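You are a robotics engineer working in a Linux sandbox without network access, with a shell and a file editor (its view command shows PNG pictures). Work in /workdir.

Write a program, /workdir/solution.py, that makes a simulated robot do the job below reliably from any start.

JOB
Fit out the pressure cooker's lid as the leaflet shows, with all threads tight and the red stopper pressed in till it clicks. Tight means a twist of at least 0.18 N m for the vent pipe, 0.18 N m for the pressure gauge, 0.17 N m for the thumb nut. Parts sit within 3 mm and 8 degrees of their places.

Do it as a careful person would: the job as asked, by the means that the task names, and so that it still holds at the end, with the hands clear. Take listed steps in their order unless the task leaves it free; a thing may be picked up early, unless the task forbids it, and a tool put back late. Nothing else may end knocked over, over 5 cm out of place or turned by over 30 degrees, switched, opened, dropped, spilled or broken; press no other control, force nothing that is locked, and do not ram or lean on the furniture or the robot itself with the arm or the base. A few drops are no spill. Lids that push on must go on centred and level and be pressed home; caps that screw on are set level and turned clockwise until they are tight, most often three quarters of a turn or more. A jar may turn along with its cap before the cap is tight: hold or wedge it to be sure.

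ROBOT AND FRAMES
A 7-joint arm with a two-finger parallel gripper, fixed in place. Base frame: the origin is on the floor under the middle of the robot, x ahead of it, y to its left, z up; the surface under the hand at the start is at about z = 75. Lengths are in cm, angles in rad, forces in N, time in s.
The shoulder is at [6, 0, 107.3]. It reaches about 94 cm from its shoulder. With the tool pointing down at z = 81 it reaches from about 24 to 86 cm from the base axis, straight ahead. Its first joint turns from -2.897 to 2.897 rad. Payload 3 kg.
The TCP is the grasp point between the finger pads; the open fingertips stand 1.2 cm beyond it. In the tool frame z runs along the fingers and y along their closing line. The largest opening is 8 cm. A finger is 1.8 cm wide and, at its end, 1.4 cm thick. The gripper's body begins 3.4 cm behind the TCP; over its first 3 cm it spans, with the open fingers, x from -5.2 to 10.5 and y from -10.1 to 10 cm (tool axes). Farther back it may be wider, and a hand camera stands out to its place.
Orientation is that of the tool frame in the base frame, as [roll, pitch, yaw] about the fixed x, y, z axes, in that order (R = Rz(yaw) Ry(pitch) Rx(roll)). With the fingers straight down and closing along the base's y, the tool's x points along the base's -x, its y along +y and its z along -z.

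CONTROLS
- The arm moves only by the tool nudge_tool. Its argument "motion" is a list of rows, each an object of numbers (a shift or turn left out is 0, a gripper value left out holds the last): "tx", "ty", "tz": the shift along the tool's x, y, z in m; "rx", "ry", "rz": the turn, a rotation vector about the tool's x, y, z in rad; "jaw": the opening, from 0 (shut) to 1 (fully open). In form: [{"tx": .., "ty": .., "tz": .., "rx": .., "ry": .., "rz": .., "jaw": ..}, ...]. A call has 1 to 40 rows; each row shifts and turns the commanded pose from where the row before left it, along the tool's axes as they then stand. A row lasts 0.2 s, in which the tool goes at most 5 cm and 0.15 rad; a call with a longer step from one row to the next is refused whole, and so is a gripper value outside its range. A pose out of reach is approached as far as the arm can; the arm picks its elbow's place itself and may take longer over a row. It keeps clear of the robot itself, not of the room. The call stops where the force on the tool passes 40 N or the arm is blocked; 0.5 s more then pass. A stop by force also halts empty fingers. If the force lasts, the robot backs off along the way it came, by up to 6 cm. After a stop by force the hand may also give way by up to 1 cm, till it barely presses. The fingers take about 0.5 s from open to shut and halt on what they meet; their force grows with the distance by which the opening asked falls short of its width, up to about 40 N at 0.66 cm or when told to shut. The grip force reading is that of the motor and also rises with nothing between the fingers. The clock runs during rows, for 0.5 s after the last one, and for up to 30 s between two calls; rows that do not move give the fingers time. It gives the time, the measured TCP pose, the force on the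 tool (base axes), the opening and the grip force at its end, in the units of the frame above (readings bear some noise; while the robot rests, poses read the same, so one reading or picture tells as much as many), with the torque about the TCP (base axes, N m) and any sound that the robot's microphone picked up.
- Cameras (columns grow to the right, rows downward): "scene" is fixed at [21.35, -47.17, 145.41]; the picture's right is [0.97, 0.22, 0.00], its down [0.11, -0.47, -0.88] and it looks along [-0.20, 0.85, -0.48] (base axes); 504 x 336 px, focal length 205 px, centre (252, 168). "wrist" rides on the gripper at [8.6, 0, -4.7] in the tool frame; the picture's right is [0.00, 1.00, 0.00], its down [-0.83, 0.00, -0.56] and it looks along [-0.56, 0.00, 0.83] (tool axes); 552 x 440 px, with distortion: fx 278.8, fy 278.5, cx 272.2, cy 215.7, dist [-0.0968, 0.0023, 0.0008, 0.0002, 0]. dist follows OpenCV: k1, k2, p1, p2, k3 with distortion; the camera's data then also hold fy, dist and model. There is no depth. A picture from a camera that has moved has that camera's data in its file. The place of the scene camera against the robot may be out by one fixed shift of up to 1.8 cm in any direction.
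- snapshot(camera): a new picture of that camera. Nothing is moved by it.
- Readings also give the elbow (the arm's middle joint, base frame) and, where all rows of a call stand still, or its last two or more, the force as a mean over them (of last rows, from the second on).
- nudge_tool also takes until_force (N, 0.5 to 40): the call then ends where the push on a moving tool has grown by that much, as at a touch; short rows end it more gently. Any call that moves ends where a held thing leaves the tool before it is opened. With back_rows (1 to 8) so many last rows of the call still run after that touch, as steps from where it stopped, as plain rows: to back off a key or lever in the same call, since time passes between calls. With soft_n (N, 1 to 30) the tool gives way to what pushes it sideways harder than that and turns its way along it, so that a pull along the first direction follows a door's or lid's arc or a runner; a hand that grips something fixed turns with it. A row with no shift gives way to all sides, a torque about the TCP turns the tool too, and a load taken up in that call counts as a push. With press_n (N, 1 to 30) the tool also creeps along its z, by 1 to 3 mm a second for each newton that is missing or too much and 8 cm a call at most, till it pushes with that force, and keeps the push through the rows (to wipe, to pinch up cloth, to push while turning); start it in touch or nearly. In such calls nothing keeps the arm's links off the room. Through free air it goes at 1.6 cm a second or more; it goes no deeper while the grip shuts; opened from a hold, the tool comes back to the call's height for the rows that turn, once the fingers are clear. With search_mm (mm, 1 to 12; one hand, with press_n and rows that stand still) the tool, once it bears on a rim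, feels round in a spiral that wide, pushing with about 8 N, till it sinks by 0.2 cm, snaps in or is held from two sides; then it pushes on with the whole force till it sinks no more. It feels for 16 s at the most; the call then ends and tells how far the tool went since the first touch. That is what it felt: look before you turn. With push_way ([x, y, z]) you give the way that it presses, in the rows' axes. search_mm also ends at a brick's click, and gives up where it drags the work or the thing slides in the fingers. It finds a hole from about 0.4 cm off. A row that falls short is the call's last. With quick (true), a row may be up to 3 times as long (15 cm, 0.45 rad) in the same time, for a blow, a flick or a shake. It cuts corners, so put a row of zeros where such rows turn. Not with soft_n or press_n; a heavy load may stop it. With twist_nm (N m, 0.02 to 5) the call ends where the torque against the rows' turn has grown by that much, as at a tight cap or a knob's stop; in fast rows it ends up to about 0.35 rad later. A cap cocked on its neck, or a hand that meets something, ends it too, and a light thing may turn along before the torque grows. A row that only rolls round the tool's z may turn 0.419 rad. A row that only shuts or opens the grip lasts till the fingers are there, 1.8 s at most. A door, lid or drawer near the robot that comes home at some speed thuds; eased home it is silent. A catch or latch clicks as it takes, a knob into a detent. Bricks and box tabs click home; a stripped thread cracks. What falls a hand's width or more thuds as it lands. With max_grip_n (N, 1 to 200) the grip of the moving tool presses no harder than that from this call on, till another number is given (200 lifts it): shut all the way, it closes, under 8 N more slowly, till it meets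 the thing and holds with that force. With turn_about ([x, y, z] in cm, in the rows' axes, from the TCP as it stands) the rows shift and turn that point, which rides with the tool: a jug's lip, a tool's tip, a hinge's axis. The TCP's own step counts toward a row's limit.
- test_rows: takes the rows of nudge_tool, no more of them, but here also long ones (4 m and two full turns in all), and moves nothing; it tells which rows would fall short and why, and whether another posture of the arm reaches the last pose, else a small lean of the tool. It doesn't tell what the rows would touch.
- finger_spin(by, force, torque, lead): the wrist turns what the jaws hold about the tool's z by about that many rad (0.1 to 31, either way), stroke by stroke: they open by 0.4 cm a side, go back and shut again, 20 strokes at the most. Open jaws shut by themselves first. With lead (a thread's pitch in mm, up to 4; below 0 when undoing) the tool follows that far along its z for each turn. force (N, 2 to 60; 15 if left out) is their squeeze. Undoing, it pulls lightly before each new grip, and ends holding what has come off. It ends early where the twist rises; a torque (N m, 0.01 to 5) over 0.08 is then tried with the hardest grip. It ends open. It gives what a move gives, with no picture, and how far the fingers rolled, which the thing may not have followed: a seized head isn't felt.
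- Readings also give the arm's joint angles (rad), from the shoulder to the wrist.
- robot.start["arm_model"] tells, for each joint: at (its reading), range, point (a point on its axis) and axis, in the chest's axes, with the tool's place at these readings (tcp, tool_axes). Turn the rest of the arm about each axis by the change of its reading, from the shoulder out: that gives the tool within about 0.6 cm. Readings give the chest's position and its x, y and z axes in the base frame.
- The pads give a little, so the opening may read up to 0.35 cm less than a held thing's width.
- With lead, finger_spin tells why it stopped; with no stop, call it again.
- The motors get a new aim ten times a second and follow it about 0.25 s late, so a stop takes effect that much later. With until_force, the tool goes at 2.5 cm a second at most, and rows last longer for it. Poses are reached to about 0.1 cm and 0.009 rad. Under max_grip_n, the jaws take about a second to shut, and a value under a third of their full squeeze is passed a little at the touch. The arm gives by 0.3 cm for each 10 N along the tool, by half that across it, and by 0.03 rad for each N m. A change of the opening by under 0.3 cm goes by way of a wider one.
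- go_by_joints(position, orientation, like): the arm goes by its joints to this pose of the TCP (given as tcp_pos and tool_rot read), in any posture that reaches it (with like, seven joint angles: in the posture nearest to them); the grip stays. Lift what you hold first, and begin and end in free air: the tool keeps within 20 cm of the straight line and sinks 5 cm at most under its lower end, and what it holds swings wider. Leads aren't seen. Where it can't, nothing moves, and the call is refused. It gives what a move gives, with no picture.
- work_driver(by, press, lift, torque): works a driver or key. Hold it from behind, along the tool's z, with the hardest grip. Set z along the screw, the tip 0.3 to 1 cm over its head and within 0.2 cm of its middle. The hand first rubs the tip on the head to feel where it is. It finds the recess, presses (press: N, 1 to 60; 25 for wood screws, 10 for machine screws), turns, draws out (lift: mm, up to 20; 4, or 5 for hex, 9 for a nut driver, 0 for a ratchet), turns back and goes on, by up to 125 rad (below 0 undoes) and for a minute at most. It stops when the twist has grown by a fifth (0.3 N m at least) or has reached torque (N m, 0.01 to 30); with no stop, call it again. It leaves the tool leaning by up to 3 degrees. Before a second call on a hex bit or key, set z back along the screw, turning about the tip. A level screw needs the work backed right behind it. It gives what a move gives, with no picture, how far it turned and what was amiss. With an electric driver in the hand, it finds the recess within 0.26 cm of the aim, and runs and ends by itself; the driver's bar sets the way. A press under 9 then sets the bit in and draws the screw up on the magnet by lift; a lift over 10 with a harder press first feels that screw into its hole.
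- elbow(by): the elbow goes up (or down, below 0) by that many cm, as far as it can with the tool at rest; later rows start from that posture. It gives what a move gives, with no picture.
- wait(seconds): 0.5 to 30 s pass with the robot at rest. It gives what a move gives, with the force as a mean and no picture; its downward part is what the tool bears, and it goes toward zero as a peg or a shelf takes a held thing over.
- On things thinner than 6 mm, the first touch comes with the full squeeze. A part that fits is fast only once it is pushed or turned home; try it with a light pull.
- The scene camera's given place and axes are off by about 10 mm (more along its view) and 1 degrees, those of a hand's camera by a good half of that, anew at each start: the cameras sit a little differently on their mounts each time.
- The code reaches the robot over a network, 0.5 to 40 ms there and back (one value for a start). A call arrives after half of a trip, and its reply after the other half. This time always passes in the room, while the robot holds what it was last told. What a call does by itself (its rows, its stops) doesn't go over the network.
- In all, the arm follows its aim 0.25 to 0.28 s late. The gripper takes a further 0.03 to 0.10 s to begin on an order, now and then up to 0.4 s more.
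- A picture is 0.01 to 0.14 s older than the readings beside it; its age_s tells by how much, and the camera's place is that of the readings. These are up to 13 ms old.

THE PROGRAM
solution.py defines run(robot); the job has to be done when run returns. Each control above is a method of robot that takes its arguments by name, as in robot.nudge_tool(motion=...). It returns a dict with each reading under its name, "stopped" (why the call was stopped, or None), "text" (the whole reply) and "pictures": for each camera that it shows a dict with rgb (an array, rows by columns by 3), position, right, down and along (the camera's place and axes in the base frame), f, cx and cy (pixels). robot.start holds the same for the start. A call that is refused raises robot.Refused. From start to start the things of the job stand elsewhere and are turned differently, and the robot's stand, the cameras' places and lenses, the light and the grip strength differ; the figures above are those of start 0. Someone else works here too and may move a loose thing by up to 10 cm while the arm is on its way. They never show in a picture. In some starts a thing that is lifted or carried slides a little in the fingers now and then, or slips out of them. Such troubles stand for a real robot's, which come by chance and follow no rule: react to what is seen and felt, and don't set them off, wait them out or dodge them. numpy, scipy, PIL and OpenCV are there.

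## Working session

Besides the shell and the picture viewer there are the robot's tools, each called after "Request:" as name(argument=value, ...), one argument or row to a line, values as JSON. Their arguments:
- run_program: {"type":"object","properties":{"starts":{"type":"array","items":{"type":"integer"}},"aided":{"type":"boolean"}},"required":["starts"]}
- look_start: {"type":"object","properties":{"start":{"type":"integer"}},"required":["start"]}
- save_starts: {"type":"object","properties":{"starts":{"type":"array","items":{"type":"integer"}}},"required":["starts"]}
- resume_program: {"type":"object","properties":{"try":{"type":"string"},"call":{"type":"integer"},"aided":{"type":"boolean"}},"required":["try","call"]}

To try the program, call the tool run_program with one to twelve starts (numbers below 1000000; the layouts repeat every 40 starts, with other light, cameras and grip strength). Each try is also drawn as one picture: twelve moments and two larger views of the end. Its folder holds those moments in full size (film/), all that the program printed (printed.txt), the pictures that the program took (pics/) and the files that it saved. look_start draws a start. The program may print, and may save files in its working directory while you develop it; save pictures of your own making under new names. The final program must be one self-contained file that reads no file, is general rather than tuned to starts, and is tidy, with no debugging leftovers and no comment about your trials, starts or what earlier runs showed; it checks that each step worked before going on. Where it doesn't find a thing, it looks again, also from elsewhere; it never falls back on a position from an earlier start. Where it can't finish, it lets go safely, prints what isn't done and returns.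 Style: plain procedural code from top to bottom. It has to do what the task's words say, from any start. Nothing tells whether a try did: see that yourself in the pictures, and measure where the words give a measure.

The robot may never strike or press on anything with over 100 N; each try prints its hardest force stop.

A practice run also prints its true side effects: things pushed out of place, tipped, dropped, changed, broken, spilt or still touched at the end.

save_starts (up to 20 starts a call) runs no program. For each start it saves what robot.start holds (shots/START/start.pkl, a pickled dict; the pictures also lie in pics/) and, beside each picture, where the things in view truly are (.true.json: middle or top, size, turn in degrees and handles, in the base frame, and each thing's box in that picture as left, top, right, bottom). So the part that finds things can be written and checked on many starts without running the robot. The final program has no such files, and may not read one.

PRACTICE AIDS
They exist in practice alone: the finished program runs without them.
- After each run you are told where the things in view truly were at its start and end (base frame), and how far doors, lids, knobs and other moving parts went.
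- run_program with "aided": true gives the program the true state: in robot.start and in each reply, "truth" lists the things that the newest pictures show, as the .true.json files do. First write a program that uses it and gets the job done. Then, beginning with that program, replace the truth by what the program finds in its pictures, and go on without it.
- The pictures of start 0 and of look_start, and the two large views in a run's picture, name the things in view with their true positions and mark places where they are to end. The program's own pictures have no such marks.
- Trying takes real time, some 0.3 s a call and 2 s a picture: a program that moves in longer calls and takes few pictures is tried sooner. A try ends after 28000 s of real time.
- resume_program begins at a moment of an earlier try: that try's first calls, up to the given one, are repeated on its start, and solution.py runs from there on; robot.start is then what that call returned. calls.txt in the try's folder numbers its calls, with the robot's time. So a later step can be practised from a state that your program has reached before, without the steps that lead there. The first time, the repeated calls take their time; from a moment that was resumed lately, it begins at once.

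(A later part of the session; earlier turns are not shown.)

```bash
cd /workdir; cat src/s60_look.py src/s36_world.py
```

```text
# ---------------------------------------------------------------- going and looking

def travel(robot, goal, opening=None):
    """Take the tool to the goal through free air; tells whether it got there with what it holds."""
    grip = state["grip"]
    for _ in range(3):
        up, onward = route_to(goal, opening or state["opening"])
        follow(robot, up + onward, opening, len(up))
        if state["grip"] is not grip:
            return False
        raise_elbow(robot)
        if close_to(state["tool"], goal, 0.6, 0.04):
            return True
        debug("fell short", goal[:3, 3], state["tool"][:3, 3], np.round(posture(goal)[2:], 2))  # DEV
    return False


def look_from(robot, tools):
    """Pictures from these poses of the tool, each raised as far as the things below call for."""
    views = []
    for tool, lift in zip(tools, lifts_for(np.array(tools), state["opening"] if state["grip"] else WIDEST)):
        travel(robot, raised(tool, lift), None if state["grip"] else WIDEST)
        views.append(look(robot))
    return views


def look_round(robot, place, height, count=3):
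    """Pictures of a place from several sides, with the tool so far from it."""
    rolls = np.arange(-1.4, 3.1, 0.2)
    tools = np.array([hover(place, bearing_of(place) + roll, height) for roll in rolls])
    costs = 0.3 * lifts_for(tools, WIDEST) + np.minimum(strain(tools), 5)
    away = np.abs(rolls + posture(state["aim"])[2])
    rounds = [np.arange(count)[::way] * 6 + first for first in range(len(rolls) - 6 * (count - 1)) for way in (1, -1)]
    return look_from(robot, tools[min(rounds, key=lambda picks: costs[picks].sum() + 0.4 * away[picks[0]])])


def survey(robot, swing=0.0):
    """Pictures that cover the table on both sides of the lid."""
    bearings = [(bearing_of(state["lid"][:3, 3]) + np.radians(angle + swing), distance) for angle, distance in TABLE_VIEWS]
    return look_from(robot, [aim_camera(around(bearing, distance, state["table"]), bearing, 38, np.radians(70))
                             for bearing, distance in bearings])


def views_of_lid(robot):
    middle = state["lid"][:3, 3] + 0.7 * UP
    return look_from(robot, [aim_camera(middle, bearing_of(middle) + roll, distance, np.radians(slope))
                             for roll, distance, slope in LID_VIEWS])


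def measure_lid(robot, view):
    """Find the lid, and use it to learn the camera's true seat, the light's colour and the table's height."""
    ahead = bearing_of(state["tool"][:3, 3])
    for swing in (0, 0.6, -0.6, 0.2, 1.2, -1.2, -0.2):
        lid, support = spot_lid(view)
        if support > LID_SEEN:
            state["lid"] = lid
            map_floor()
            views = views_of_lid(robot)
            lid, support = calibrate(lid, views)
            debug("calibrated", support, lid[:3, 3], np.degrees(yaw_of(lid)))  # DEV
            if support > LID_SEEN:
                colours = np.vstack([laid_out(view, level_grid(lid[:3, 3], 12, 0.5))[0].reshape(-1, 3) for view in views])
                colours = colours[(colours.min(axis=1) > 30) & (colours.max(axis=1) < 235)]
                state.update(lid=lid, table=lid[2, 3] - LID_HEIGHT, doubt=0.25, white=np.median(colours / colours[:, 1:2], axis=0))
                map_floor()
                return views
            state["mount"] = np.eye(4)
        move(robot, aim_camera(around(ahead + swing, 54, state["table"]), ahead + swing, 42, np.radians(70)))
        view = look(robot)
    return None


def find_lid_again(robot):
    """Look for a lid that is no longer where it was."""
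    for _ in range(3):
        middle = state["lid"][:3, 3]
        views = look_from(robot, [aim_camera(middle, bearing_of(middle) + roll, 34, np.radians(68)) for roll in (-0.4, 0.6, 1.6)])
        lid, support = max((spot_lid(view) for view in views), key=lambda item: item[1])
        lid[2, 3] = middle[2]
        lid, _ = fit(LID_DISH, lid, views, [2, 2, 1e-3, 1e-4, 1e-4, 1e-4], (8, 6, 4, 3))
        if support > 0.3:
            state["lid"] = turn_lid(lid[:3, 3], views, fittings())
            if follow_lid(views):
                return True
    return False


def take_stock(robot, lid_views):
    """Find the boards, the leaflet and the parts."""
    views = survey(robot)
    state["stands"] = find_stands(views)
    map_floor()
    known = [outof(state["lid"], np.vstack(pieces_of(LID_DISH)))]
    known += [outof(stand["pose"], np.vstack(pieces_of(BOARD))) for stand in state["stands"] if stand["name"] != "leaflet"]
    for part in sorted(state["parts"], key=lambda part: list(PARTS).index(part["name"])):
        part["pose"], worth = find_part(part, lid_views + views, state["lid"][:3, 3], 62)
        debug("found", part["name"], worth, part["pose"] is not None and middle_of(part["name"], part["pose"]))  # DEV
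        if worth > SURE:
            known.append(part["pose"][None, :3, 3])
    state["top"] = cv2.convexHull(np.vstack(known)[:, :2].astype(np.float32))


def locate(robot, part):
    """Measure a part's pose from close by; where it is gone, search round there and then the whole table."""
    name, part["mistakes"] = part["name"], []
    swings = [0, 9, -9]
    for _ in range(8):
        if part["pose"] is None:
            if not swings:
                break
            views = survey(robot, swings.pop(0))
            state["stands"] = find_stands(views)
            map_floor()
            part["pose"], worth = find_part(part, views, state["lid"][:3, 3], 62)
            debug("surveyed for", name, worth)  # DEV
            if part["pose"] is None:
                continue
        place = middle_of(name, part["pose"])
        place[2] = min(place[2], ground_at(state["floor"], place) + ball_of(SHAPES[name])[0][2] + 0.3)
        views = look_round(robot, place, 9.5 if PARTS[name]["round"] else 12)
        pose, worth = recognise(name, place, 2.0, views)
        debug("close", name, worth, middle_of(name, pose), np.degrees(tilt_of(pose)))  # DEV
        if worth > FOUND and not taken(part, pose):
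            part["pose"] = pose
            return True
        part["mistakes"].append(place)
        wider = look_from(robot, [aim_camera(place, bearing_of(place) + roll, 30, np.radians(68)) for roll in (1.6, 0.6, -0.4)])
        part["pose"], worth = find_part(part, wider + views, place, 24)
        debug("nearby", name, worth)  # DEV
        if worth < FOUND:
            part["pose"] = None
    return False


def held_as_seen(grip, view):
    """The held part's pose in the tool's frame, put right where the view shows that it has slid."""
    name, tool = grip["part"]["name"], view["tool"]
    view = {key: value for key, value in view.items() if key not in ("held", "free")}
    kept, support = fit(SHAPES[name], tool @ grip["held"], [view], [0.02, 0.02, 0.02, 1e-3, 1e-3, 1e-3], (3, 2), axes=tool[:3, :3])
    slides = [pose_of(turn([0, lean, 0]), [aside, 0, along])
              for lean, aside, along in itertools.product((0, -0.25, 0.25), (0, -0.3, 0.3), (0, 0.35, 0.7))]
    slid, better = max((fit(SHAPES[name], tool @ slide @ grip["held"], [view], [0.3, 0.02, 0.3, 1e-3, 0.2, 1e-3],
                            (6, 4, 3, 2, 2), axes=tool[:3, :3]) for slide in slides), key=lambda item: item[1])
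    _d = np.linalg.inv(tool) @ slid  # DEV
    debug("held", name, support, better, _d[:3, 3] - grip["held"][:3, 3], np.degrees(cv2.Rodrigues(_d[:3, :3] @ grip["held"][:3, :3].T)[0].ravel()))  # DEV
    return np.linalg.inv(tool) @ slid if better > support + 0.1 else grip["held"]


def seated(offset):
    return offset is not None and np.hypot(*offset[:2, 3]) < 0.27 and abs(offset[2, 3]) < 0.25 and tilt_of(offset) < 0.12


def offset_on_seat(part, views):
    """A part's pose in its seat's frame, or None if the views do not show it there."""
    name, facts, seat = part["name"], PARTS[part["name"]], seat_of(part)
    behind = [(LID_DISH + fittings(part), state["lid"])]
    pose, support = max((fit(SHAPES[name], raised(seat, height), views, [0.3, 0.3, 0.5, 0.1, 0.1, 0.05], (5, 4, 3, 2, 2), behind)
                         for height in np.arange(0, facts["mouth"] - facts["seat"] + 0.2, 0.3)), key=lambda item: item[1])
    offset = np.linalg.inv(seat) @ pose
    debug("inspect", name, support, offset[:3, 3], np.degrees(tilt_of(offset)), np.degrees(yaw_of(offset)))  # DEV
    return offset if support > FOUND and np.hypot(*offset[:2, 3]) < 0.5 else None


def inspect(robot, part):
    """Look for a part on its seat, twice if it does not seem home; gives its pose in the seat's frame, or None."""
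    name, offset = part["name"], None
    for count, height in ((2, 8), (4, 7)):
        views = look_round(robot, middle_of(name, seat_of(part)), height if PARTS[name]["round"] else height + 3, count)
        if follow_lid(views, [(SHAPES[name], seat_of(part))]) or find_lid_again(robot):
            offset = offset_on_seat(part, views)
        part["pose"] = seat_of(part) if offset is None else seat_of(part) @ offset
        if seated(offset):
            break
    return offset


# ---------------------------------------------------------------- what stands on the table

@functools.cache
def skin_of(name):
    """Points all over the outside of a shape."""
    points = []
    for part in SHAPES[name]:
        if part["outer"] is None:
            continue
        rim = part["profile"][1:] if part["profile"][0, 0] > part["profile"][1, 0] else part["profile"]
        reach = part["half"] + rim[:, 0].max()
        xs, ys = (np.linspace(-side, side, int(2 * side / SKIN_GAP) + 2) for side in reach)
        flat = np.stack(np.meshgrid(xs, ys), axis=-1).reshape(-1, 2)
        radii = np.hypot(*np.maximum(np.abs(flat) - part["half"], 0).T)
        for (inner, low), (outer, high) in zip(rim[:-1], rim[1:]):
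            if abs(outer - inner) > 0.01:
                share = (radii - inner) / (outer - inner)
                keep = (share >= 0) & (share <= 1)
                points.append(np.column_stack([flat[keep] + part["at"], low + share[keep] * (high - low)]))
            if abs(high - low) > 0.01:
                points += [ring_of(part, inner + t * (outer - inner), low + t * (high - low), int(max(inner, outer) * 7 / SKIN_GAP) + 4)
                           for t in np.linspace(0, 1, int(abs(high - low) / SKIN_GAP) + 2)]
    return np.vstack(points)


def cells_of(points):
    cells = np.rint((points[..., :2] - state["shoulder"][:2]) / MAP_CELL).astype(int) + MAP_HALF
    return np.clip(cells[..., 1], 0, 2 * MAP_HALF), np.clip(cells[..., 0], 0, 2 * MAP_HALF)


def ground_at(heights, points):
    return heights[cells_of(points)]


def heights_of(things, under=None):
    """A map of the height of the table with these things on it."""
    heights = np.full((2 * MAP_HALF + 1,) * 2, state["table"], np.float32)
    for thing in things:
        skin = outof(thing["pose"], skin_of(thing["name"]))
        np.maximum.at(heights, cells_of(skin), skin[:, 2].astype(np.float32))
    return heights if under is None else np.maximum(heights, under)


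def widened(heights, margin):
    size = 2 * round(margin / MAP_CELL) + 1
    return cv2.dilate(heights, cv2.getStructuringElement(cv2.MORPH_ELLIPSE, (size, size)))


def map_floor():
    """Map all that parts can rest on: the table, the boards, and the lid with what is fitted to it."""
    for part in state["parts"]:
        if part["seat"] is not None:
            part["pose"] = state["lid"] @ part["seat"]
    fitted = [part for part in state["parts"] if part["seat"] is not None]
    state["floor"] = heights_of([{"name": "lid", "pose": state["lid"]}] + state["stands"] + fitted)


def others(part):
    return [other for other in state["parts"] if other is not part and other["pose"] is not None]


def spot_slab(layer, grid, half, yaws):
    """The pose of the rectangle that best covers a patch of the layer, and how well it does."""
    cell = grid[0, 1, 0] - grid[0, 0, 0]
    local, found = level_grid(np.zeros(3), max(half) + 8, cell), []
    for yaw in yaws:
        within = np.all(np.abs(local @ turn([0, 0, yaw]))[..., :2] < half, axis=-1).astype(np.float32)
        contrast = within - cv2.GaussianBlur(within, (0, 0), 2.5 / cell)
        _, score, _, (column, row) = cv2.minMaxLoc(cv2.filter2D(layer, -1, contrast / np.sum(contrast * within)))
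        found.append((upright(grid[row, column], yaw), score))
    return max(found, key=lambda item: item[1])


def find_stands(views):
    """The two boards and the leaflet, as far as the views show them."""
    lid, level = state["lid"][:3, 3], [1, 1, 1e-3, 1e-3, 1e-3, 0.1]
    grid = level_grid([*lid[:2], state["table"] + 0.4], 64, 0.4)
    laid = [laid_out(view, grid) for view in views]
    wood, paper = (sum(paint_of(image, paint, 0.4) * free for image, free in laid) / (sum(free for _, free in laid) + 0.3)
                   for paint in ("wood", "paper"))
    boards, stands = [], []
    for _ in range(2):
        pose, score = spot_slab(wood, grid, (10, 15.5), np.arange(0, np.pi, 0.05))
        pose[2, 3] = state["table"]
        wood[np.all(np.abs(into(pose, grid))[..., :2] < (12, 18), axis=-1)] = 0
        if score > 0.4:
            fits = [fit(BOARD, pose @ upright(np.zeros(3), flip), views, level, (8, 6, 4, 3, 2)) for flip in (0, np.pi)]
            boards.append(max(fits, key=lambda item: item[1])[0])
    boards.sort(key=lambda pose: -fit(VALVE_PEGS, pose, views, [0.01] * 6, (2,))[1])
    stands += [{"name": name, "pose": pose} for name, pose in zip(("valve board", "handle board"), boards)]
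    behind = (grid - lid) @ heading(bearing_of(lid)) > 5
    pose, score = spot_slab(paper * behind, grid, (21, 4), bearing_of(lid) - np.pi / 2 + np.arange(-0.9, 0.9, 0.05))
    if score > 0.15:
        stands.append({"name": "leaflet", "pose": pose @ upright([0, -4, -0.4])})
    return stands


def best_views(views, place, count):
    """The views that show a place largest."""
    shown = [view for view in views if in_picture(view, project(view, place + CROSS)).min() > 0.9]
    return sorted(shown, key=lambda view: np.linalg.norm(camera_of(view)[:3, 3] - place)
                  / unit(camera_of(view)[:3, 3] - place)[2])[:count]


def taken(part, pose):
    """Whether another part is known to be where this one would be."""
    points = middle_of(part["name"], pose) + 0.3 * CROSS
    return any(inside(SHAPES[other["name"]], into(other["pose"], points), 0.1).any()
               for other in others(part) if other["place"] != part["place"] or other["seat"] is None)


def find_part(part, views, centre, reach):
    """The likeliest pose of a part within reach of the centre, and its worth."""
    name, facts = part["name"], PARTS[part["name"]]
    centre = np.array([*centre[:2], state["table"] + 1.6])
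    places, _ = spots_of(facts["paint"], facts["size"], views, centre, reach, np.arange(-1, 5.5, 0.7))
    ground = ground_at(state["floor"], places)
    free = (np.abs(places[:, 2] - ground - 1.5) < 3.5) & (ground < state["table"] + 8)
    free &= np.abs(np.hypot(*(places - state["shoulder"])[:, :2].T) - 58) < 36
    for other in others(part):
        free &= ~inside(SHAPES[other["name"]], into(other["pose"], places), 0.7)
    for mistake in part["mistakes"]:
        free &= np.hypot(*(places - mistake)[:, :2].T) > 2
    places[:, 2] = ground + min(0.6 * ball_of(SHAPES[name])[1], 1.6)
    best = None, 0.0
    for place in places[free][:facts["tries"]]:
        shown = best_views(views, place, 4)
        if len(shown) > 1:
            pose, worth = recognise(name, place, 2.2 if facts["round"] else 4, shown)
            if worth > best[1] and not taken(part, pose):
                best = pose, worth
        if best[1] > SURE:
            break
    return best


def fittings(without=None):
    """All that stands on the lid's top, as one shape."""
    return LID_FITTINGS + [piece for part in others(without) if part["seat"] is not None
                           for piece in moved(SHAPES[part["name"]], part["seat"][:3, 3])]


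def follow_lid(views, blockers=()):
    """Bring the lid's pose up to date after a small shift; tells whether the views show it there."""
    shape, lid, shifts = fittings(), state["lid"], grid_about(np.zeros(3), 1.2, 0.1)
    scores = 0
    for view in views:
        points, ways, shown = edges_of(shape, into(lid, camera_of(view)[:3, 3]))
        scores = scores + sweep(outof(lid, points[shown][::2]), ways[shown][::2] @ lid[:3, :3].T, shifts, [view])
    starts = lid, pose_of(lid[:3, :3], lid[:3, 3] + shifts[scores.argmax()])
    spread = [0.5, 0.5, 1e-3, 1e-4, 1e-4, 0.05]
    lid, support = max((fit(LID_DISH + shape, start, views, spread, (6, 4, 3, 2, 2), blockers) for start in starts),
                       key=lambda item: item[1])
    debug("lid", support, into(state["lid"], lid[:3, 3]), np.degrees(yaw_of(lid) - yaw_of(state["lid"])))  # DEV
    if support > LID_SEEN:
        state["lid"] = lid
        map_floor()
    return support > LID_SEEN
```

```bash
cd /workdir; cat tools/build.py tools/logger.py tools/brief.py tools/showlog.py tools/sub.py; ls tools; ls data/016_start34 | head -50
```

```text
"""build.py [state.pkl [extra.py]] : development build with the logger"""
import sys,glob,base64,zlib
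s=''.join(open(f).read() for f in sorted(glob.glob('/workdir/src/s*.py')))
if len(sys.argv)>2: s+='\n\n'+open(sys.argv[2]).read()
l=open('/workdir/tools/logger.py').read()
if len(sys.argv)>1 and sys.argv[1]!='-': l=l.replace('_RESUME = None','_RESUME = %r'%base64.b64encode(zlib.compress(open(sys.argv[1],'rb').read())).decode())
open('/workdir/solution.py','w').write(s+l);compile(s+l,'solution','exec')


import json as _json, time as _time
class _Log:
    def __init__(self, robot):
        self.r = robot; self.start = robot.start; self.Refused = robot.Refused; self.n = 0; self.clock = 0; self.t0 = _time.time()
        self.f = open("log.jsonl", "w"); self.truth = robot.start.get("truth")
        self.f.write(_json.dumps(dict(n=0, call="start", text=robot.start["text"], truth=self.truth, arm=robot.start.get("arm_model"))) + "\n")
    def __getattr__(self, name):
        def call(**kw):
            r = getattr(self.r, name)(**kw); self.n += 1; self.clock = r.get('clock', self.clock)
            if "truth" in r: self.truth = r["truth"]
            if "heard" in r["text"]: print("HEARD", [l for l in r["text"].split("\n") if "heard" in l])
            if r.get("stopped") and not any(w in r["stopped"] for w in ("by as much as was asked", "torque grew by the amount", "it sank and bears")): print("STOP", r["stopped"][:150])
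            a = {k: (len(v) if k == "motion" else v) for k, v in kw.items()}
            self.f.write(_json.dumps(dict(n=self.n, call=name, args=a, t=round(_time.time() - self.t0, 1), cpu=round(_time.process_time(), 1), text=r["text"], tag=state.get("tag"), opening=state.get("opening"),
                truth=r.get("truth") if name == "snapshot" else None, mount=state["mount"].tolist() if name == "snapshot" else None), default=lambda o: np.asarray(o).tolist()) + "\n"); self.f.flush()
            return r
        return call
import pickle as _pickle, base64 as _b64, zlib as _zlib
_RESUME = None
def debug(*a):
    print(*[np.round(x, 2) if isinstance(x, (float, np.floating)) else x for x in a])
def checkpoint(part):
    state["tag"] = part["name"]; print("=====", part["name"], "t", round(_time.time() - _L.t0), "clock", _L.clock)
    _pickle.dump({k: v for k, v in state.items() if k != "floor"}, open("state_%04d.pkl" % _L.n, "wb"))
_find_things = find_things
def find_things(robot):
    if _RESUME is None: return _find_things(robot)
    now = {k: state[k] for k in ("tool", "opening", "elbow")}
    state.update(_pickle.loads(_zlib.decompress(_b64.b64decode(_RESUME)))); state.update(now)
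    if not close_to(state["aim"], state["tool"], 0.3, 0.02): state["aim"] = state["tool"]
    for part in state["parts"]: part.setdefault("tried", []); part.setdefault("mistakes", []); part.setdefault("turned", 0.0)
    map_floor(); return True
_run = run
_out = open("notes.txt", "w")
def print(*a, **k):
    _out.write("[%d] " % _L.n + " ".join(str(x) for x in a) + "\n"); _out.flush()
def run(robot):
    global _L
    np.set_printoptions(precision=2, suppress=True, linewidth=200)
    _L = _Log(robot)
    try:
        _run(_L); print('END t', round(_time.time() - _L.t0), 'cpu', round(_time.process_time()), 'clock', _L.clock, 'rss', __import__('resource').getrusage(0).ru_maxrss // 1024, __import__('os').uname()[1])
    except Exception:
        import traceback; print(traceback.format_exc()); raise
"""brief.py RUN... : only the unusual lines of the notes"""
import sys,re,glob
for run in sys.argv[1:]:
  for d in sorted(glob.glob(f'/workdir/runs/{run}')):
    print('#####',d.split('/')[-1]);last=None;out=[];cur=''
    for l in open(d+'/notes.txt'):
        l=l.rstrip();m=re.match(r'\[(\d+)\] (.*)',l)
        if not m: out.append(l);continue
        n,t=m.groups();w=t.split();f=[float(x) for x in re.findall(r'-?\d+\.?\d*(?:e-?\d+)?',t)];show=True
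        if t.startswith('====='):
            cur=t.split(' t ')[0][6:];show=False;shown=False;head=f'[{n}] == {cur}';slid=0;continue
        elif w[0]=='found': show=f[0]<.5
        elif w[0]=='calibrated': show=f[0]<.55
        elif w[0]=='close': show=f[0]<.55 or f[-1]>3.5
        elif w[0]=='grasp': show=not re.search(r'\(True, True, array\(\[ ?0\. *, +0\. *, +[\d. ]+\]\), 0, 0',t)
        elif w[0]=='still': show=f[0]<.5
        elif w[0]=='gripped': show=abs(f[0]+.08-f[1])>.17 or max(map(abs,f[2:]))>.22
        elif w[0]=='held': show=f[0]<.5 or f[1]>f[0]+.1 and (max(map(abs,f[2:5]))>.2 or abs(f[6])>4)
        elif w[0]=='lid': show=f[0]<.5 or max(map(abs,f[1:3]))>.3
        elif w[0]=='lined': show=f[-1]>.3
        elif w[0]=='slid': slid+=1;show=slid>2
        elif w[0]=='strokes': show=f[1]<1.3 or 1.6<f[1]<2.8
        elif w[0]=='stroke': show=max(map(abs,f[4:7]))>8
        elif w[0]=='twists': t=f'twists n={len(f)-1} max {max(f[:-1]):.2f} borne {f[-1]:.2f}';show=f[-1]<.22 or max(f)>.5
        elif w[0]=='inspect': show=f[0]<.55 or max(map(abs,f[1:4]))>.15 or f[4]>4.5
        elif w[0]=='HEARD': show=not(cur=='stopper' and 'snap' in t)
        elif w[0]=='put': show=max(map(abs,f))>.3
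        if show:
            if cur and not shown: out.append(head);shown=True
            out.append(f'   [{n}] '+re.sub(r'\s+',' ',t).replace('array','').replace('np.float64','')[:170])
    print('\n'.join(out))
import sys,json,re
run,a,b=sys.argv[1],int(sys.argv[2]),int(sys.argv[3]);only=sys.argv[4] if len(sys.argv)>4 else None
for l in open(f'/workdir/runs/{run}/log.jsonl'):
    l=json.loads(l)
    if a<=l['n']<=b and (not only or l['call']==only):
        t=[x for x in l['text'].split('\n') if not x.startswith(('joint','elbow','chest'))]
        t='|'.join(t).replace('contact_force','F').replace('tcp_pos','p').replace('tool_rot','R').replace('grasp_force','g').replace('opening','o').replace('moment','M').replace(', ',',').replace(': ',':').replace('clock:','').replace('the force on the tool changed by as much as was asked','FORCE').replace("; the commanded pose now lies on the row's line,as far along as the tool got",'').replace('fingers rolled','rolled').replace('mean force','mF')
        print(l['n'],l['call'][:6],{k:v for k,v in l.get('args',{}).items() if k not in('camera','push_way')} if not only else '',t[:260])
def sub(p,*pairs):
    p='/workdir/src/'+p;s=open(p).read()
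    for a,b in pairs:
        assert s.count(a)==1,(a,s.count(a));s=s.replace(a,b)
    open(p,'w').write(s)
base.py
brief.py
build.py
cam.py
dev.py
exp.py
g1.py
g2.py
geo.py
logger.py
sheet.py
showlog.py
sub.py
surv.py
survey_run.py
t_close.py
t_mock.py
t_plan.py
t_survey.py
truth.py
x_twist.py
calls.txt
film
film.png
log.jsonl
notes.txt
pics
printed.txt
solution.py
state_0051.pkl
state_0081.pkl
state_0111.pkl
state_0167.pkl
state_0221.pkl
state_0249.pkl
state_0270.pkl
state_0306.pkl
state_0338.pkl
state_0366.pkl
state_0483.pkl
state_0495.pkl
state_0507.pkl
state_0519.pkl
state_0531.pkl
state_0543.pkl
state_0555.pkl
state_0567.pkl
state_0579.pkl
state_0591.pkl
state_0603.pkl
state_0615.pkl
```

```bash
cd /workdir; cat src/s20_shapes.py src/s30_see.py | head -330
```

```text
# ---------------------------------------------------------------- poses and shapes

def pose_of(axes, place):
    pose = np.eye(4)
    pose[:3, :3], pose[:3, 3] = axes, place
    return pose


def turn(vector):
    return cv2.Rodrigues(np.asarray(vector, float))[0]


def turn_between(a, b):
    """The smallest turn that takes the unit vector a to b."""
    axis = np.cross(a, b)
    if np.linalg.norm(axis) < 1e-9:
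        return np.eye(3) if a @ b > 0 else turn(np.pi * unit(np.cross(a, [0.6, 0.8, 0.01])))
    return turn(unit(axis) * np.arctan2(np.linalg.norm(axis), a @ b))


def unit(vector):
    return vector / (np.linalg.norm(vector, axis=-1, keepdims=True) + 1e-12)


def wrap(angle):
    return (angle + np.pi) % (2 * np.pi) - np.pi


def upright(place, yaw=0.0):
    return pose_of(turn([0, 0, yaw]), place)


def raised(pose, height):
    return pose_of(pose[:3, :3], pose[:3, 3] + height * UP)


def yaw_of(pose):
    return np.arctan2(pose[1, 0], pose[0, 0])


def tilt_of(pose):
    return np.arccos(np.clip(pose[2, 2], -1, 1))


def outof(pose, points):
    return np.asarray(points, float) @ pose[:3, :3].T + pose[:3, 3]


def into(pose, points):
    return (np.asarray(points, float) - pose[:3, 3]) @ pose[:3, :3]


def body(profile, at=(0, 0), half=(0, 0), solid=True, gap=0.17):
    """A profile of (radius, height) points swept round a rectangle of the given half sides."""
    profile, at, half = np.array(profile, float), np.array(at, float), np.array(half, float)
    steps = np.diff(profile, axis=0)
    normals = unit(np.column_stack([steps[:, 1], -steps[:, 0]]))
    rims = []
    for i in range(1, len(profile) - 1):
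        radius, height = profile[i]
        count = 4 * int(np.clip(round(radius * np.pi / 2 / gap), 3, 50))
        angles = (np.arange(count) + 0.5) * 2 * np.pi / count
        out = np.column_stack([np.cos(angles), np.sin(angles)])
        base = np.sign(out) * half
        for k in np.flatnonzero(half):
            count = int(half[k] / gap) + 1
            along = np.outer(np.linspace(-1, 1, count + 2)[1:-1], half * np.eye(2)[k])
            for side in (np.eye(2)[1 - k], -np.eye(2)[1 - k]):
                out = np.vstack([out, np.tile(side, (count, 1))])
                base = np.vstack([base, along + side * half])
        before, after = normals[i - 1], normals[i]
        convex = before[0] * after[1] - before[1] * after[0] > 0
        fixed = [height, *before, *after, convex, before @ after < 0.95 and
                 min(np.linalg.norm(steps[i - 1:i + 1], axis=1)) > 0.25]
        rims.append(np.column_stack([at + base + radius * out, out, np.tile(fixed, (len(out), 1))]))
    walls = [(*(profile[i] + steps[i] * t), *normals[i], *steps[i]) for i in range(len(steps))
             if steps[i, 1] > 0.25
             for t in np.linspace(0, 1, int(steps[i, 1] / gap) + 3)[1:-1]]
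    rising = np.flatnonzero(steps[:, 1] > 0)
    outer = np.vstack([profile[[i, i + 1]] for i in rising]) if solid else None
    return {"at": at, "half": half, "rims": np.vstack(rims), "outer": outer, "profile": profile,
            "walls": np.array(walls).reshape(-1, 6)}


def hole(radius, height, at=(0, 0)):
    return body([(radius + 1, height), (radius, height), (radius, height - 1)], at, solid=False, gap=0.12)


def moved(shape, shift):
    """The shape shifted within its own frame."""
    x, y, z = shift
    return [{"at": part["at"] + [x, y], "half": part["half"], "profile": part["profile"] + [0, z],
             "outer": None if part["outer"] is None else part["outer"] + [0, z],
             "rims": part["rims"] + np.pad([x, y, 0, 0, z], (0, 6)), "walls": part["walls"] + [0, z, 0, 0, 0, 0]}
            for part in shape]


def inside(shape, points, grow=0.0):
    """Which of the points (in the shape's own frame) lie within it."""
    hit = np.zeros(points.shape[:-1], bool)
    for part in shape:
        if part["outer"] is None:
            continue
        radii, heights = part["outer"].T
        near = (points[..., 2] > heights[0] - grow) & (points[..., 2] < heights[-1] + grow)
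        some = points[near]
        off = np.maximum(np.abs(some[:, :2] - part["at"]) - part["half"], 0)
        hit[near] |= np.hypot(*off.T) < np.interp(some[:, 2], heights, radii) + grow
    return hit


def ring_of(part, radius, height, count):
    angles = (np.arange(count) + 0.5) * 2 * np.pi / count
    out = np.column_stack([np.cos(angles), np.sin(angles)])
    return np.column_stack([part["at"] + np.sign(out) * part["half"] + radius * out, np.full(count, height)])


def pieces_of(shape):
    """The corners of the convex pieces that make up a shape."""
    for part in shape:
        if "pieces" not in part:
            pairs = [] if part["outer"] is None else part["outer"].reshape(-1, 2, 2)
            part["pieces"] = [np.vstack([ring_of(part, *end, 20) for end in pair]) for pair in pairs]
    return [piece for part in shape for piece in part["pieces"]]


def ball_of(shape):
    """The middle and radius of a ball round a shape."""
    corners = np.vstack(pieces_of(shape))
    middle = (corners.min(axis=0) + corners.max(axis=0)) / 2
    return middle, np.linalg.norm(corners - middle, axis=1).max()


def edges_of(shape, eye):
    """All edge points of a shape with their directions, and which of them show from the eye."""
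    points, ways, shown = [], [], []
    for part in shape:
        rims, walls = part["rims"], part["walls"]
        point, out = rims[:, [0, 1, 4]], rims[:, 2:4]
        sight = eye - point
        level = np.sum(sight[:, :2] * out, axis=1)
        first = rims[:, 5] * level + rims[:, 6] * sight[:, 2] > 0
        second = rims[:, 7] * level + rims[:, 8] * sight[:, 2] > 0
        points.append(point)
        ways.append(np.column_stack([-out[:, 1], out[:, 0], np.zeros(len(out))]))
        shown.append((first != second) & (rims[:, 9] > 0) | first & second & (rims[:, 10] > 0))
        radius, height, across, up, widen, rise = walls.T
        for side in (1, -1):
            corner = np.tile(part["at"], (len(walls), 1))
            for _ in range(2):
                sight = eye[:2] - corner
                cosine = (radius - up * (eye[2] - height) / across) / (np.hypot(*sight.T) + 1e-9)
                angle = np.arctan2(sight[:, 1], sight[:, 0]) + side * np.arccos(np.clip(cosine, -1, 1))
                out = np.column_stack([np.cos(angle), np.sin(angle)])
                corner = part["at"] + np.sign(out) * part["half"]
            points.append(np.column_stack([corner + radius[:, None] * out, height]))
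            ways.append(unit(np.column_stack([widen[:, None] * out, rise])))
            shown.append(np.abs(cosine) < 0.97)
    points, ways, shown = np.vstack(points), np.vstack(ways), np.concatenate(shown)
    rays = points[shown, None] + unit(eye - points[shown])[:, None] * RAY_STEPS[:, None]
    shown[shown] = ~inside(shape, rays, -0.015).any(axis=1)
    return points, ways, shown


# ---------------------------------------------------------------- pictures

def view_of(picture, opening):
    """A wrist picture with the camera's nominal pose and the tool's pose that goes with it."""
    left, _, right = np.linalg.svd(np.column_stack([picture[k] for k in ("right", "down", "along")]))
    nominal = pose_of(left @ right, picture["position"])
    return {"image": cv2.GaussianBlur(picture["rgb"].astype(np.float32), (0, 0), 0.6),
            "nominal": nominal, "tool": nominal @ np.linalg.inv(CAMERA_ON_TOOL), "opening": opening,
            "focal": np.array([picture["f"], picture.get("fy", picture["f"])]),
            "centre": np.array([picture["cx"], picture["cy"]]),
            "lens": np.array(picture.get("dist", np.zeros(5)), float)}


def camera_of(view):
    return view["nominal"] @ state["mount"]


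def to_pixels(view, local):
    """Pixels of points in the camera's frame; points out of sight land far outside the picture."""
    depth = np.maximum(local[..., 2], 1e-3)
    x, y = local[..., 0] / depth, local[..., 1] / depth
    r2 = np.minimum(x * x + y * y, 3.0)
    k1, k2, p1, p2, k3 = view["lens"]
    gain = 1 + r2 * (k1 + r2 * (k2 + r2 * k3))
    bent = np.stack([x * gain + 2 * p1 * x * y + p2 * (r2 + 2 * x * x),
                     y * gain + 2 * p2 * x * y + p1 * (r2 + 2 * y * y)], axis=-1)
    return np.clip(bent * view["focal"] + view["centre"], -5000, 5000)


def project(view, points):
    return to_pixels(view, into(camera_of(view), points))


def rays_of(view, pixels):
    matrix = np.array([[view["focal"][0], 0, view["centre"][0]], [0, view["focal"][1], view["centre"][1]], [0, 0, 1]])
    flat = cv2.undistortPoints(np.asarray(pixels, float).reshape(-1, 1, 2), matrix, view["lens"])[:, 0]
    return unit(np.column_stack([flat, np.ones(len(flat))])) @ camera_of(view)[:3, :3].T


def sample(image, pixels):
    """The picture's values at an array of pixels of any shape."""
    flat = pixels.reshape(-1, 2).astype(np.float32)
    padded = np.zeros((len(flat) // 1024 + 1, 1024, 2), np.float32)
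    padded.reshape(-1, 2)[:len(flat)] = flat
    values = cv2.remap(image, padded, None, cv2.INTER_LINEAR, borderMode=cv2.BORDER_REPLICATE)
    return values.reshape(-1, *image.shape[2:])[:len(flat)].reshape(pixels.shape[:-1] + image.shape[2:])


def finger_boxes(opening):
    boxes = []
    for near, far, low, high in FINGER_BOXES:
        for side in (1, -1):
            y = sorted([side * (opening / 2 + near), side * (opening / 2 + far)])
            boxes.append([[-FINGER_HALF, y[0], low], [FINGER_HALF, y[1], high]])
    return np.array(boxes)


def in_sight(view, points):
    """Which points lie in the picture with no finger, hand or held thing before them."""
    height, width = view["image"].shape[:2]
    pixels = project(view, points)
    clear = np.all((pixels > 3) & (pixels < [width - 4, height - 4]), axis=1)
    eye = into(view["tool"], camera_of(view)[:3, 3])
    ways = into(view["tool"], points) - eye + 1e-9
    boxes = np.concatenate([finger_boxes(view["opening"]), [PALM_BOX], view.get("held", np.zeros((0, 2, 3)))])
    boxes = boxes + np.array([[-1], [1]]) * state["doubt"]
    crossings = (boxes[None] - eye) / ways[:, None, None]
    enter, leave = crossings.min(axis=2).max(axis=2), crossings.max(axis=2).min(axis=2)
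    return clear & ~np.any((enter < leave) & (enter < 1) & (leave > 0), axis=1)


def outline(shape, pose, view, blockers=()):
    """The edge points that a view should show: places, pixels and normals in the picture."""
    eye = camera_of(view)[:3, 3]
    points, ways, shown = edges_of(shape, into(pose, eye))
    points, ways = outof(pose, points[shown]), ways[shown] @ pose[:3, :3].T
    keep = in_sight(view, points)
    for other, other_pose in blockers:
        rays = points[:, None] + unit(eye - points)[:, None] * RAY_STEPS[:, None]
        keep &= ~inside(other, into(other_pose, rays), 0.05).any(axis=1)
    points, ways = points[keep], ways[keep]
    pixels = project(view, points)
    along = unit(project(view, points + 0.02 * ways) - pixels)
    return points, pixels, np.column_stack([along[:, 1], -along[:, 0]])


def find_edges(view, pixels, normals, reach):
    """For each point the offset (pixels) of the likeliest edge along its normal, and that edge's weight."""
    offsets = np.arange(-reach - 1.5, reach + 1.6, 0.5)
    along = np.column_stack([-normals[:, 1], normals[:, 0]])
    grid = (pixels[:, None, None] + offsets[:, None, None] * normals[:, None, None]
            + np.array([-1.0, 0, 1])[:, None] * along[:, None, None])
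    values = sample(view["image"], grid)
    across = np.linalg.norm((values[:, 3:] - values[:, :-3]).mean(axis=2), axis=-1) / 1.5
    lengthwise = np.linalg.norm(values[:, 1:-2, 2] + values[:, 2:-1, 2] - values[:, 1:-2, 0] - values[:, 2:-1, 0], axis=-1) / 4
    places = offsets[1:-2] + 0.25
    left, middle, right = across[:, :-2], across[:, 1:-1], across[:, 2:]
    weight = middle ** 2 / (middle ** 2 + 2 * lengthwise[:, 1:-1] ** 2 + EDGE_FLOOR ** 2)
    merit = (middle >= left) * (middle > right) * weight * np.sqrt(middle) * np.exp(-(places[1:-1] / reach) ** 2)
    best = np.arange(len(pixels)), merit.argmax(axis=1)
    shift = 0.25 * (left[best] - right[best]) / np.minimum(left[best] - 2 * middle[best] + right[best], -1e-6)
    return places[1:-1][best[1]] + np.clip(shift, -0.25, 0.25), weight[best] * (merit[best] > 0)


def shifted(pose, step):
    return pose_of(turn(step[3:]) @ pose[:3, :3], pose[:3, 3] + step[:3])


def edge_equations(shape, pose, view, reach, blockers):
    """Edge offsets, their weights, and their slopes against the thing's pose and the camera's mount."""
    points, pixels, normals = outline(shape, pose, view, blockers)
    if len(points) < 4:
        return np.zeros(0), np.zeros(0), np.zeros((0, 12))
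    offset, weight = find_edges(view, pixels, normals, reach)
    camera = camera_of(view)
    local = into(camera, points)
    slope = np.column_stack([np.sum((to_pixels(view, local + 1e-3 * axis) - pixels) * normals, axis=1) * 1e3
                             for axis in np.eye(3)])
    world = slope @ camera[:3, :3].T
    return offset, weight, np.hstack([world, np.cross(points - pose[:3, 3], world), -slope, -np.cross(local, slope)])


def fit(shape, pose, views, spread, reaches=(5, 4, 3, 2, 2), blockers=(), mount=False, axes=np.eye(3)):
    """Move a shape till its edges lie on those of the views; gives the pose and the share of edges met.

    spread holds how far it may shift along and turn about the given axes. With mount, the camera's
    seat on the hand is fitted too."""
    count = 12 if mount else 6
    frame = np.kron(np.eye(2), axes)
    prior = np.zeros((12, 12))
    prior[:6, :6] = frame @ np.diag(np.square(spread) ** -1.0) @ frame.T
    prior[6:, 6:] = np.diag(np.square(MOUNT_SPREAD) ** -1.0)
    prior, moved, support = prior[:count, :count], np.zeros(count), 0.0
    for reach in reaches:
        found = [edge_equations(shape, pose, view, reach, blockers) for view in views]
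        offset, weight, slopes = (np.concatenate(column) for column in zip(*found))
        if len(offset) < 8:
            return pose, 0.0
        slopes, step = slopes[:, :count], np.zeros(count)
        for scale in (0.6, 0.4, 0.25, 0.25):
            trust = weight / (1 + ((offset - slopes @ step) / (scale * reach)) ** 2) ** 2
            step = np.linalg.solve(slopes.T @ (slopes * trust[:, None]) + prior,
                                   slopes.T @ (trust * offset) - prior @ moved)
        support = np.mean(weight * np.exp(-((offset - slopes @ step) / 1.2) ** 2))
        pose, moved = shifted(pose, step[:6]), moved + step
        if mount:
            state["mount"] = state["mount"] @ pose_of(turn(step[9:]), step[6:9])
    return pose, support
```

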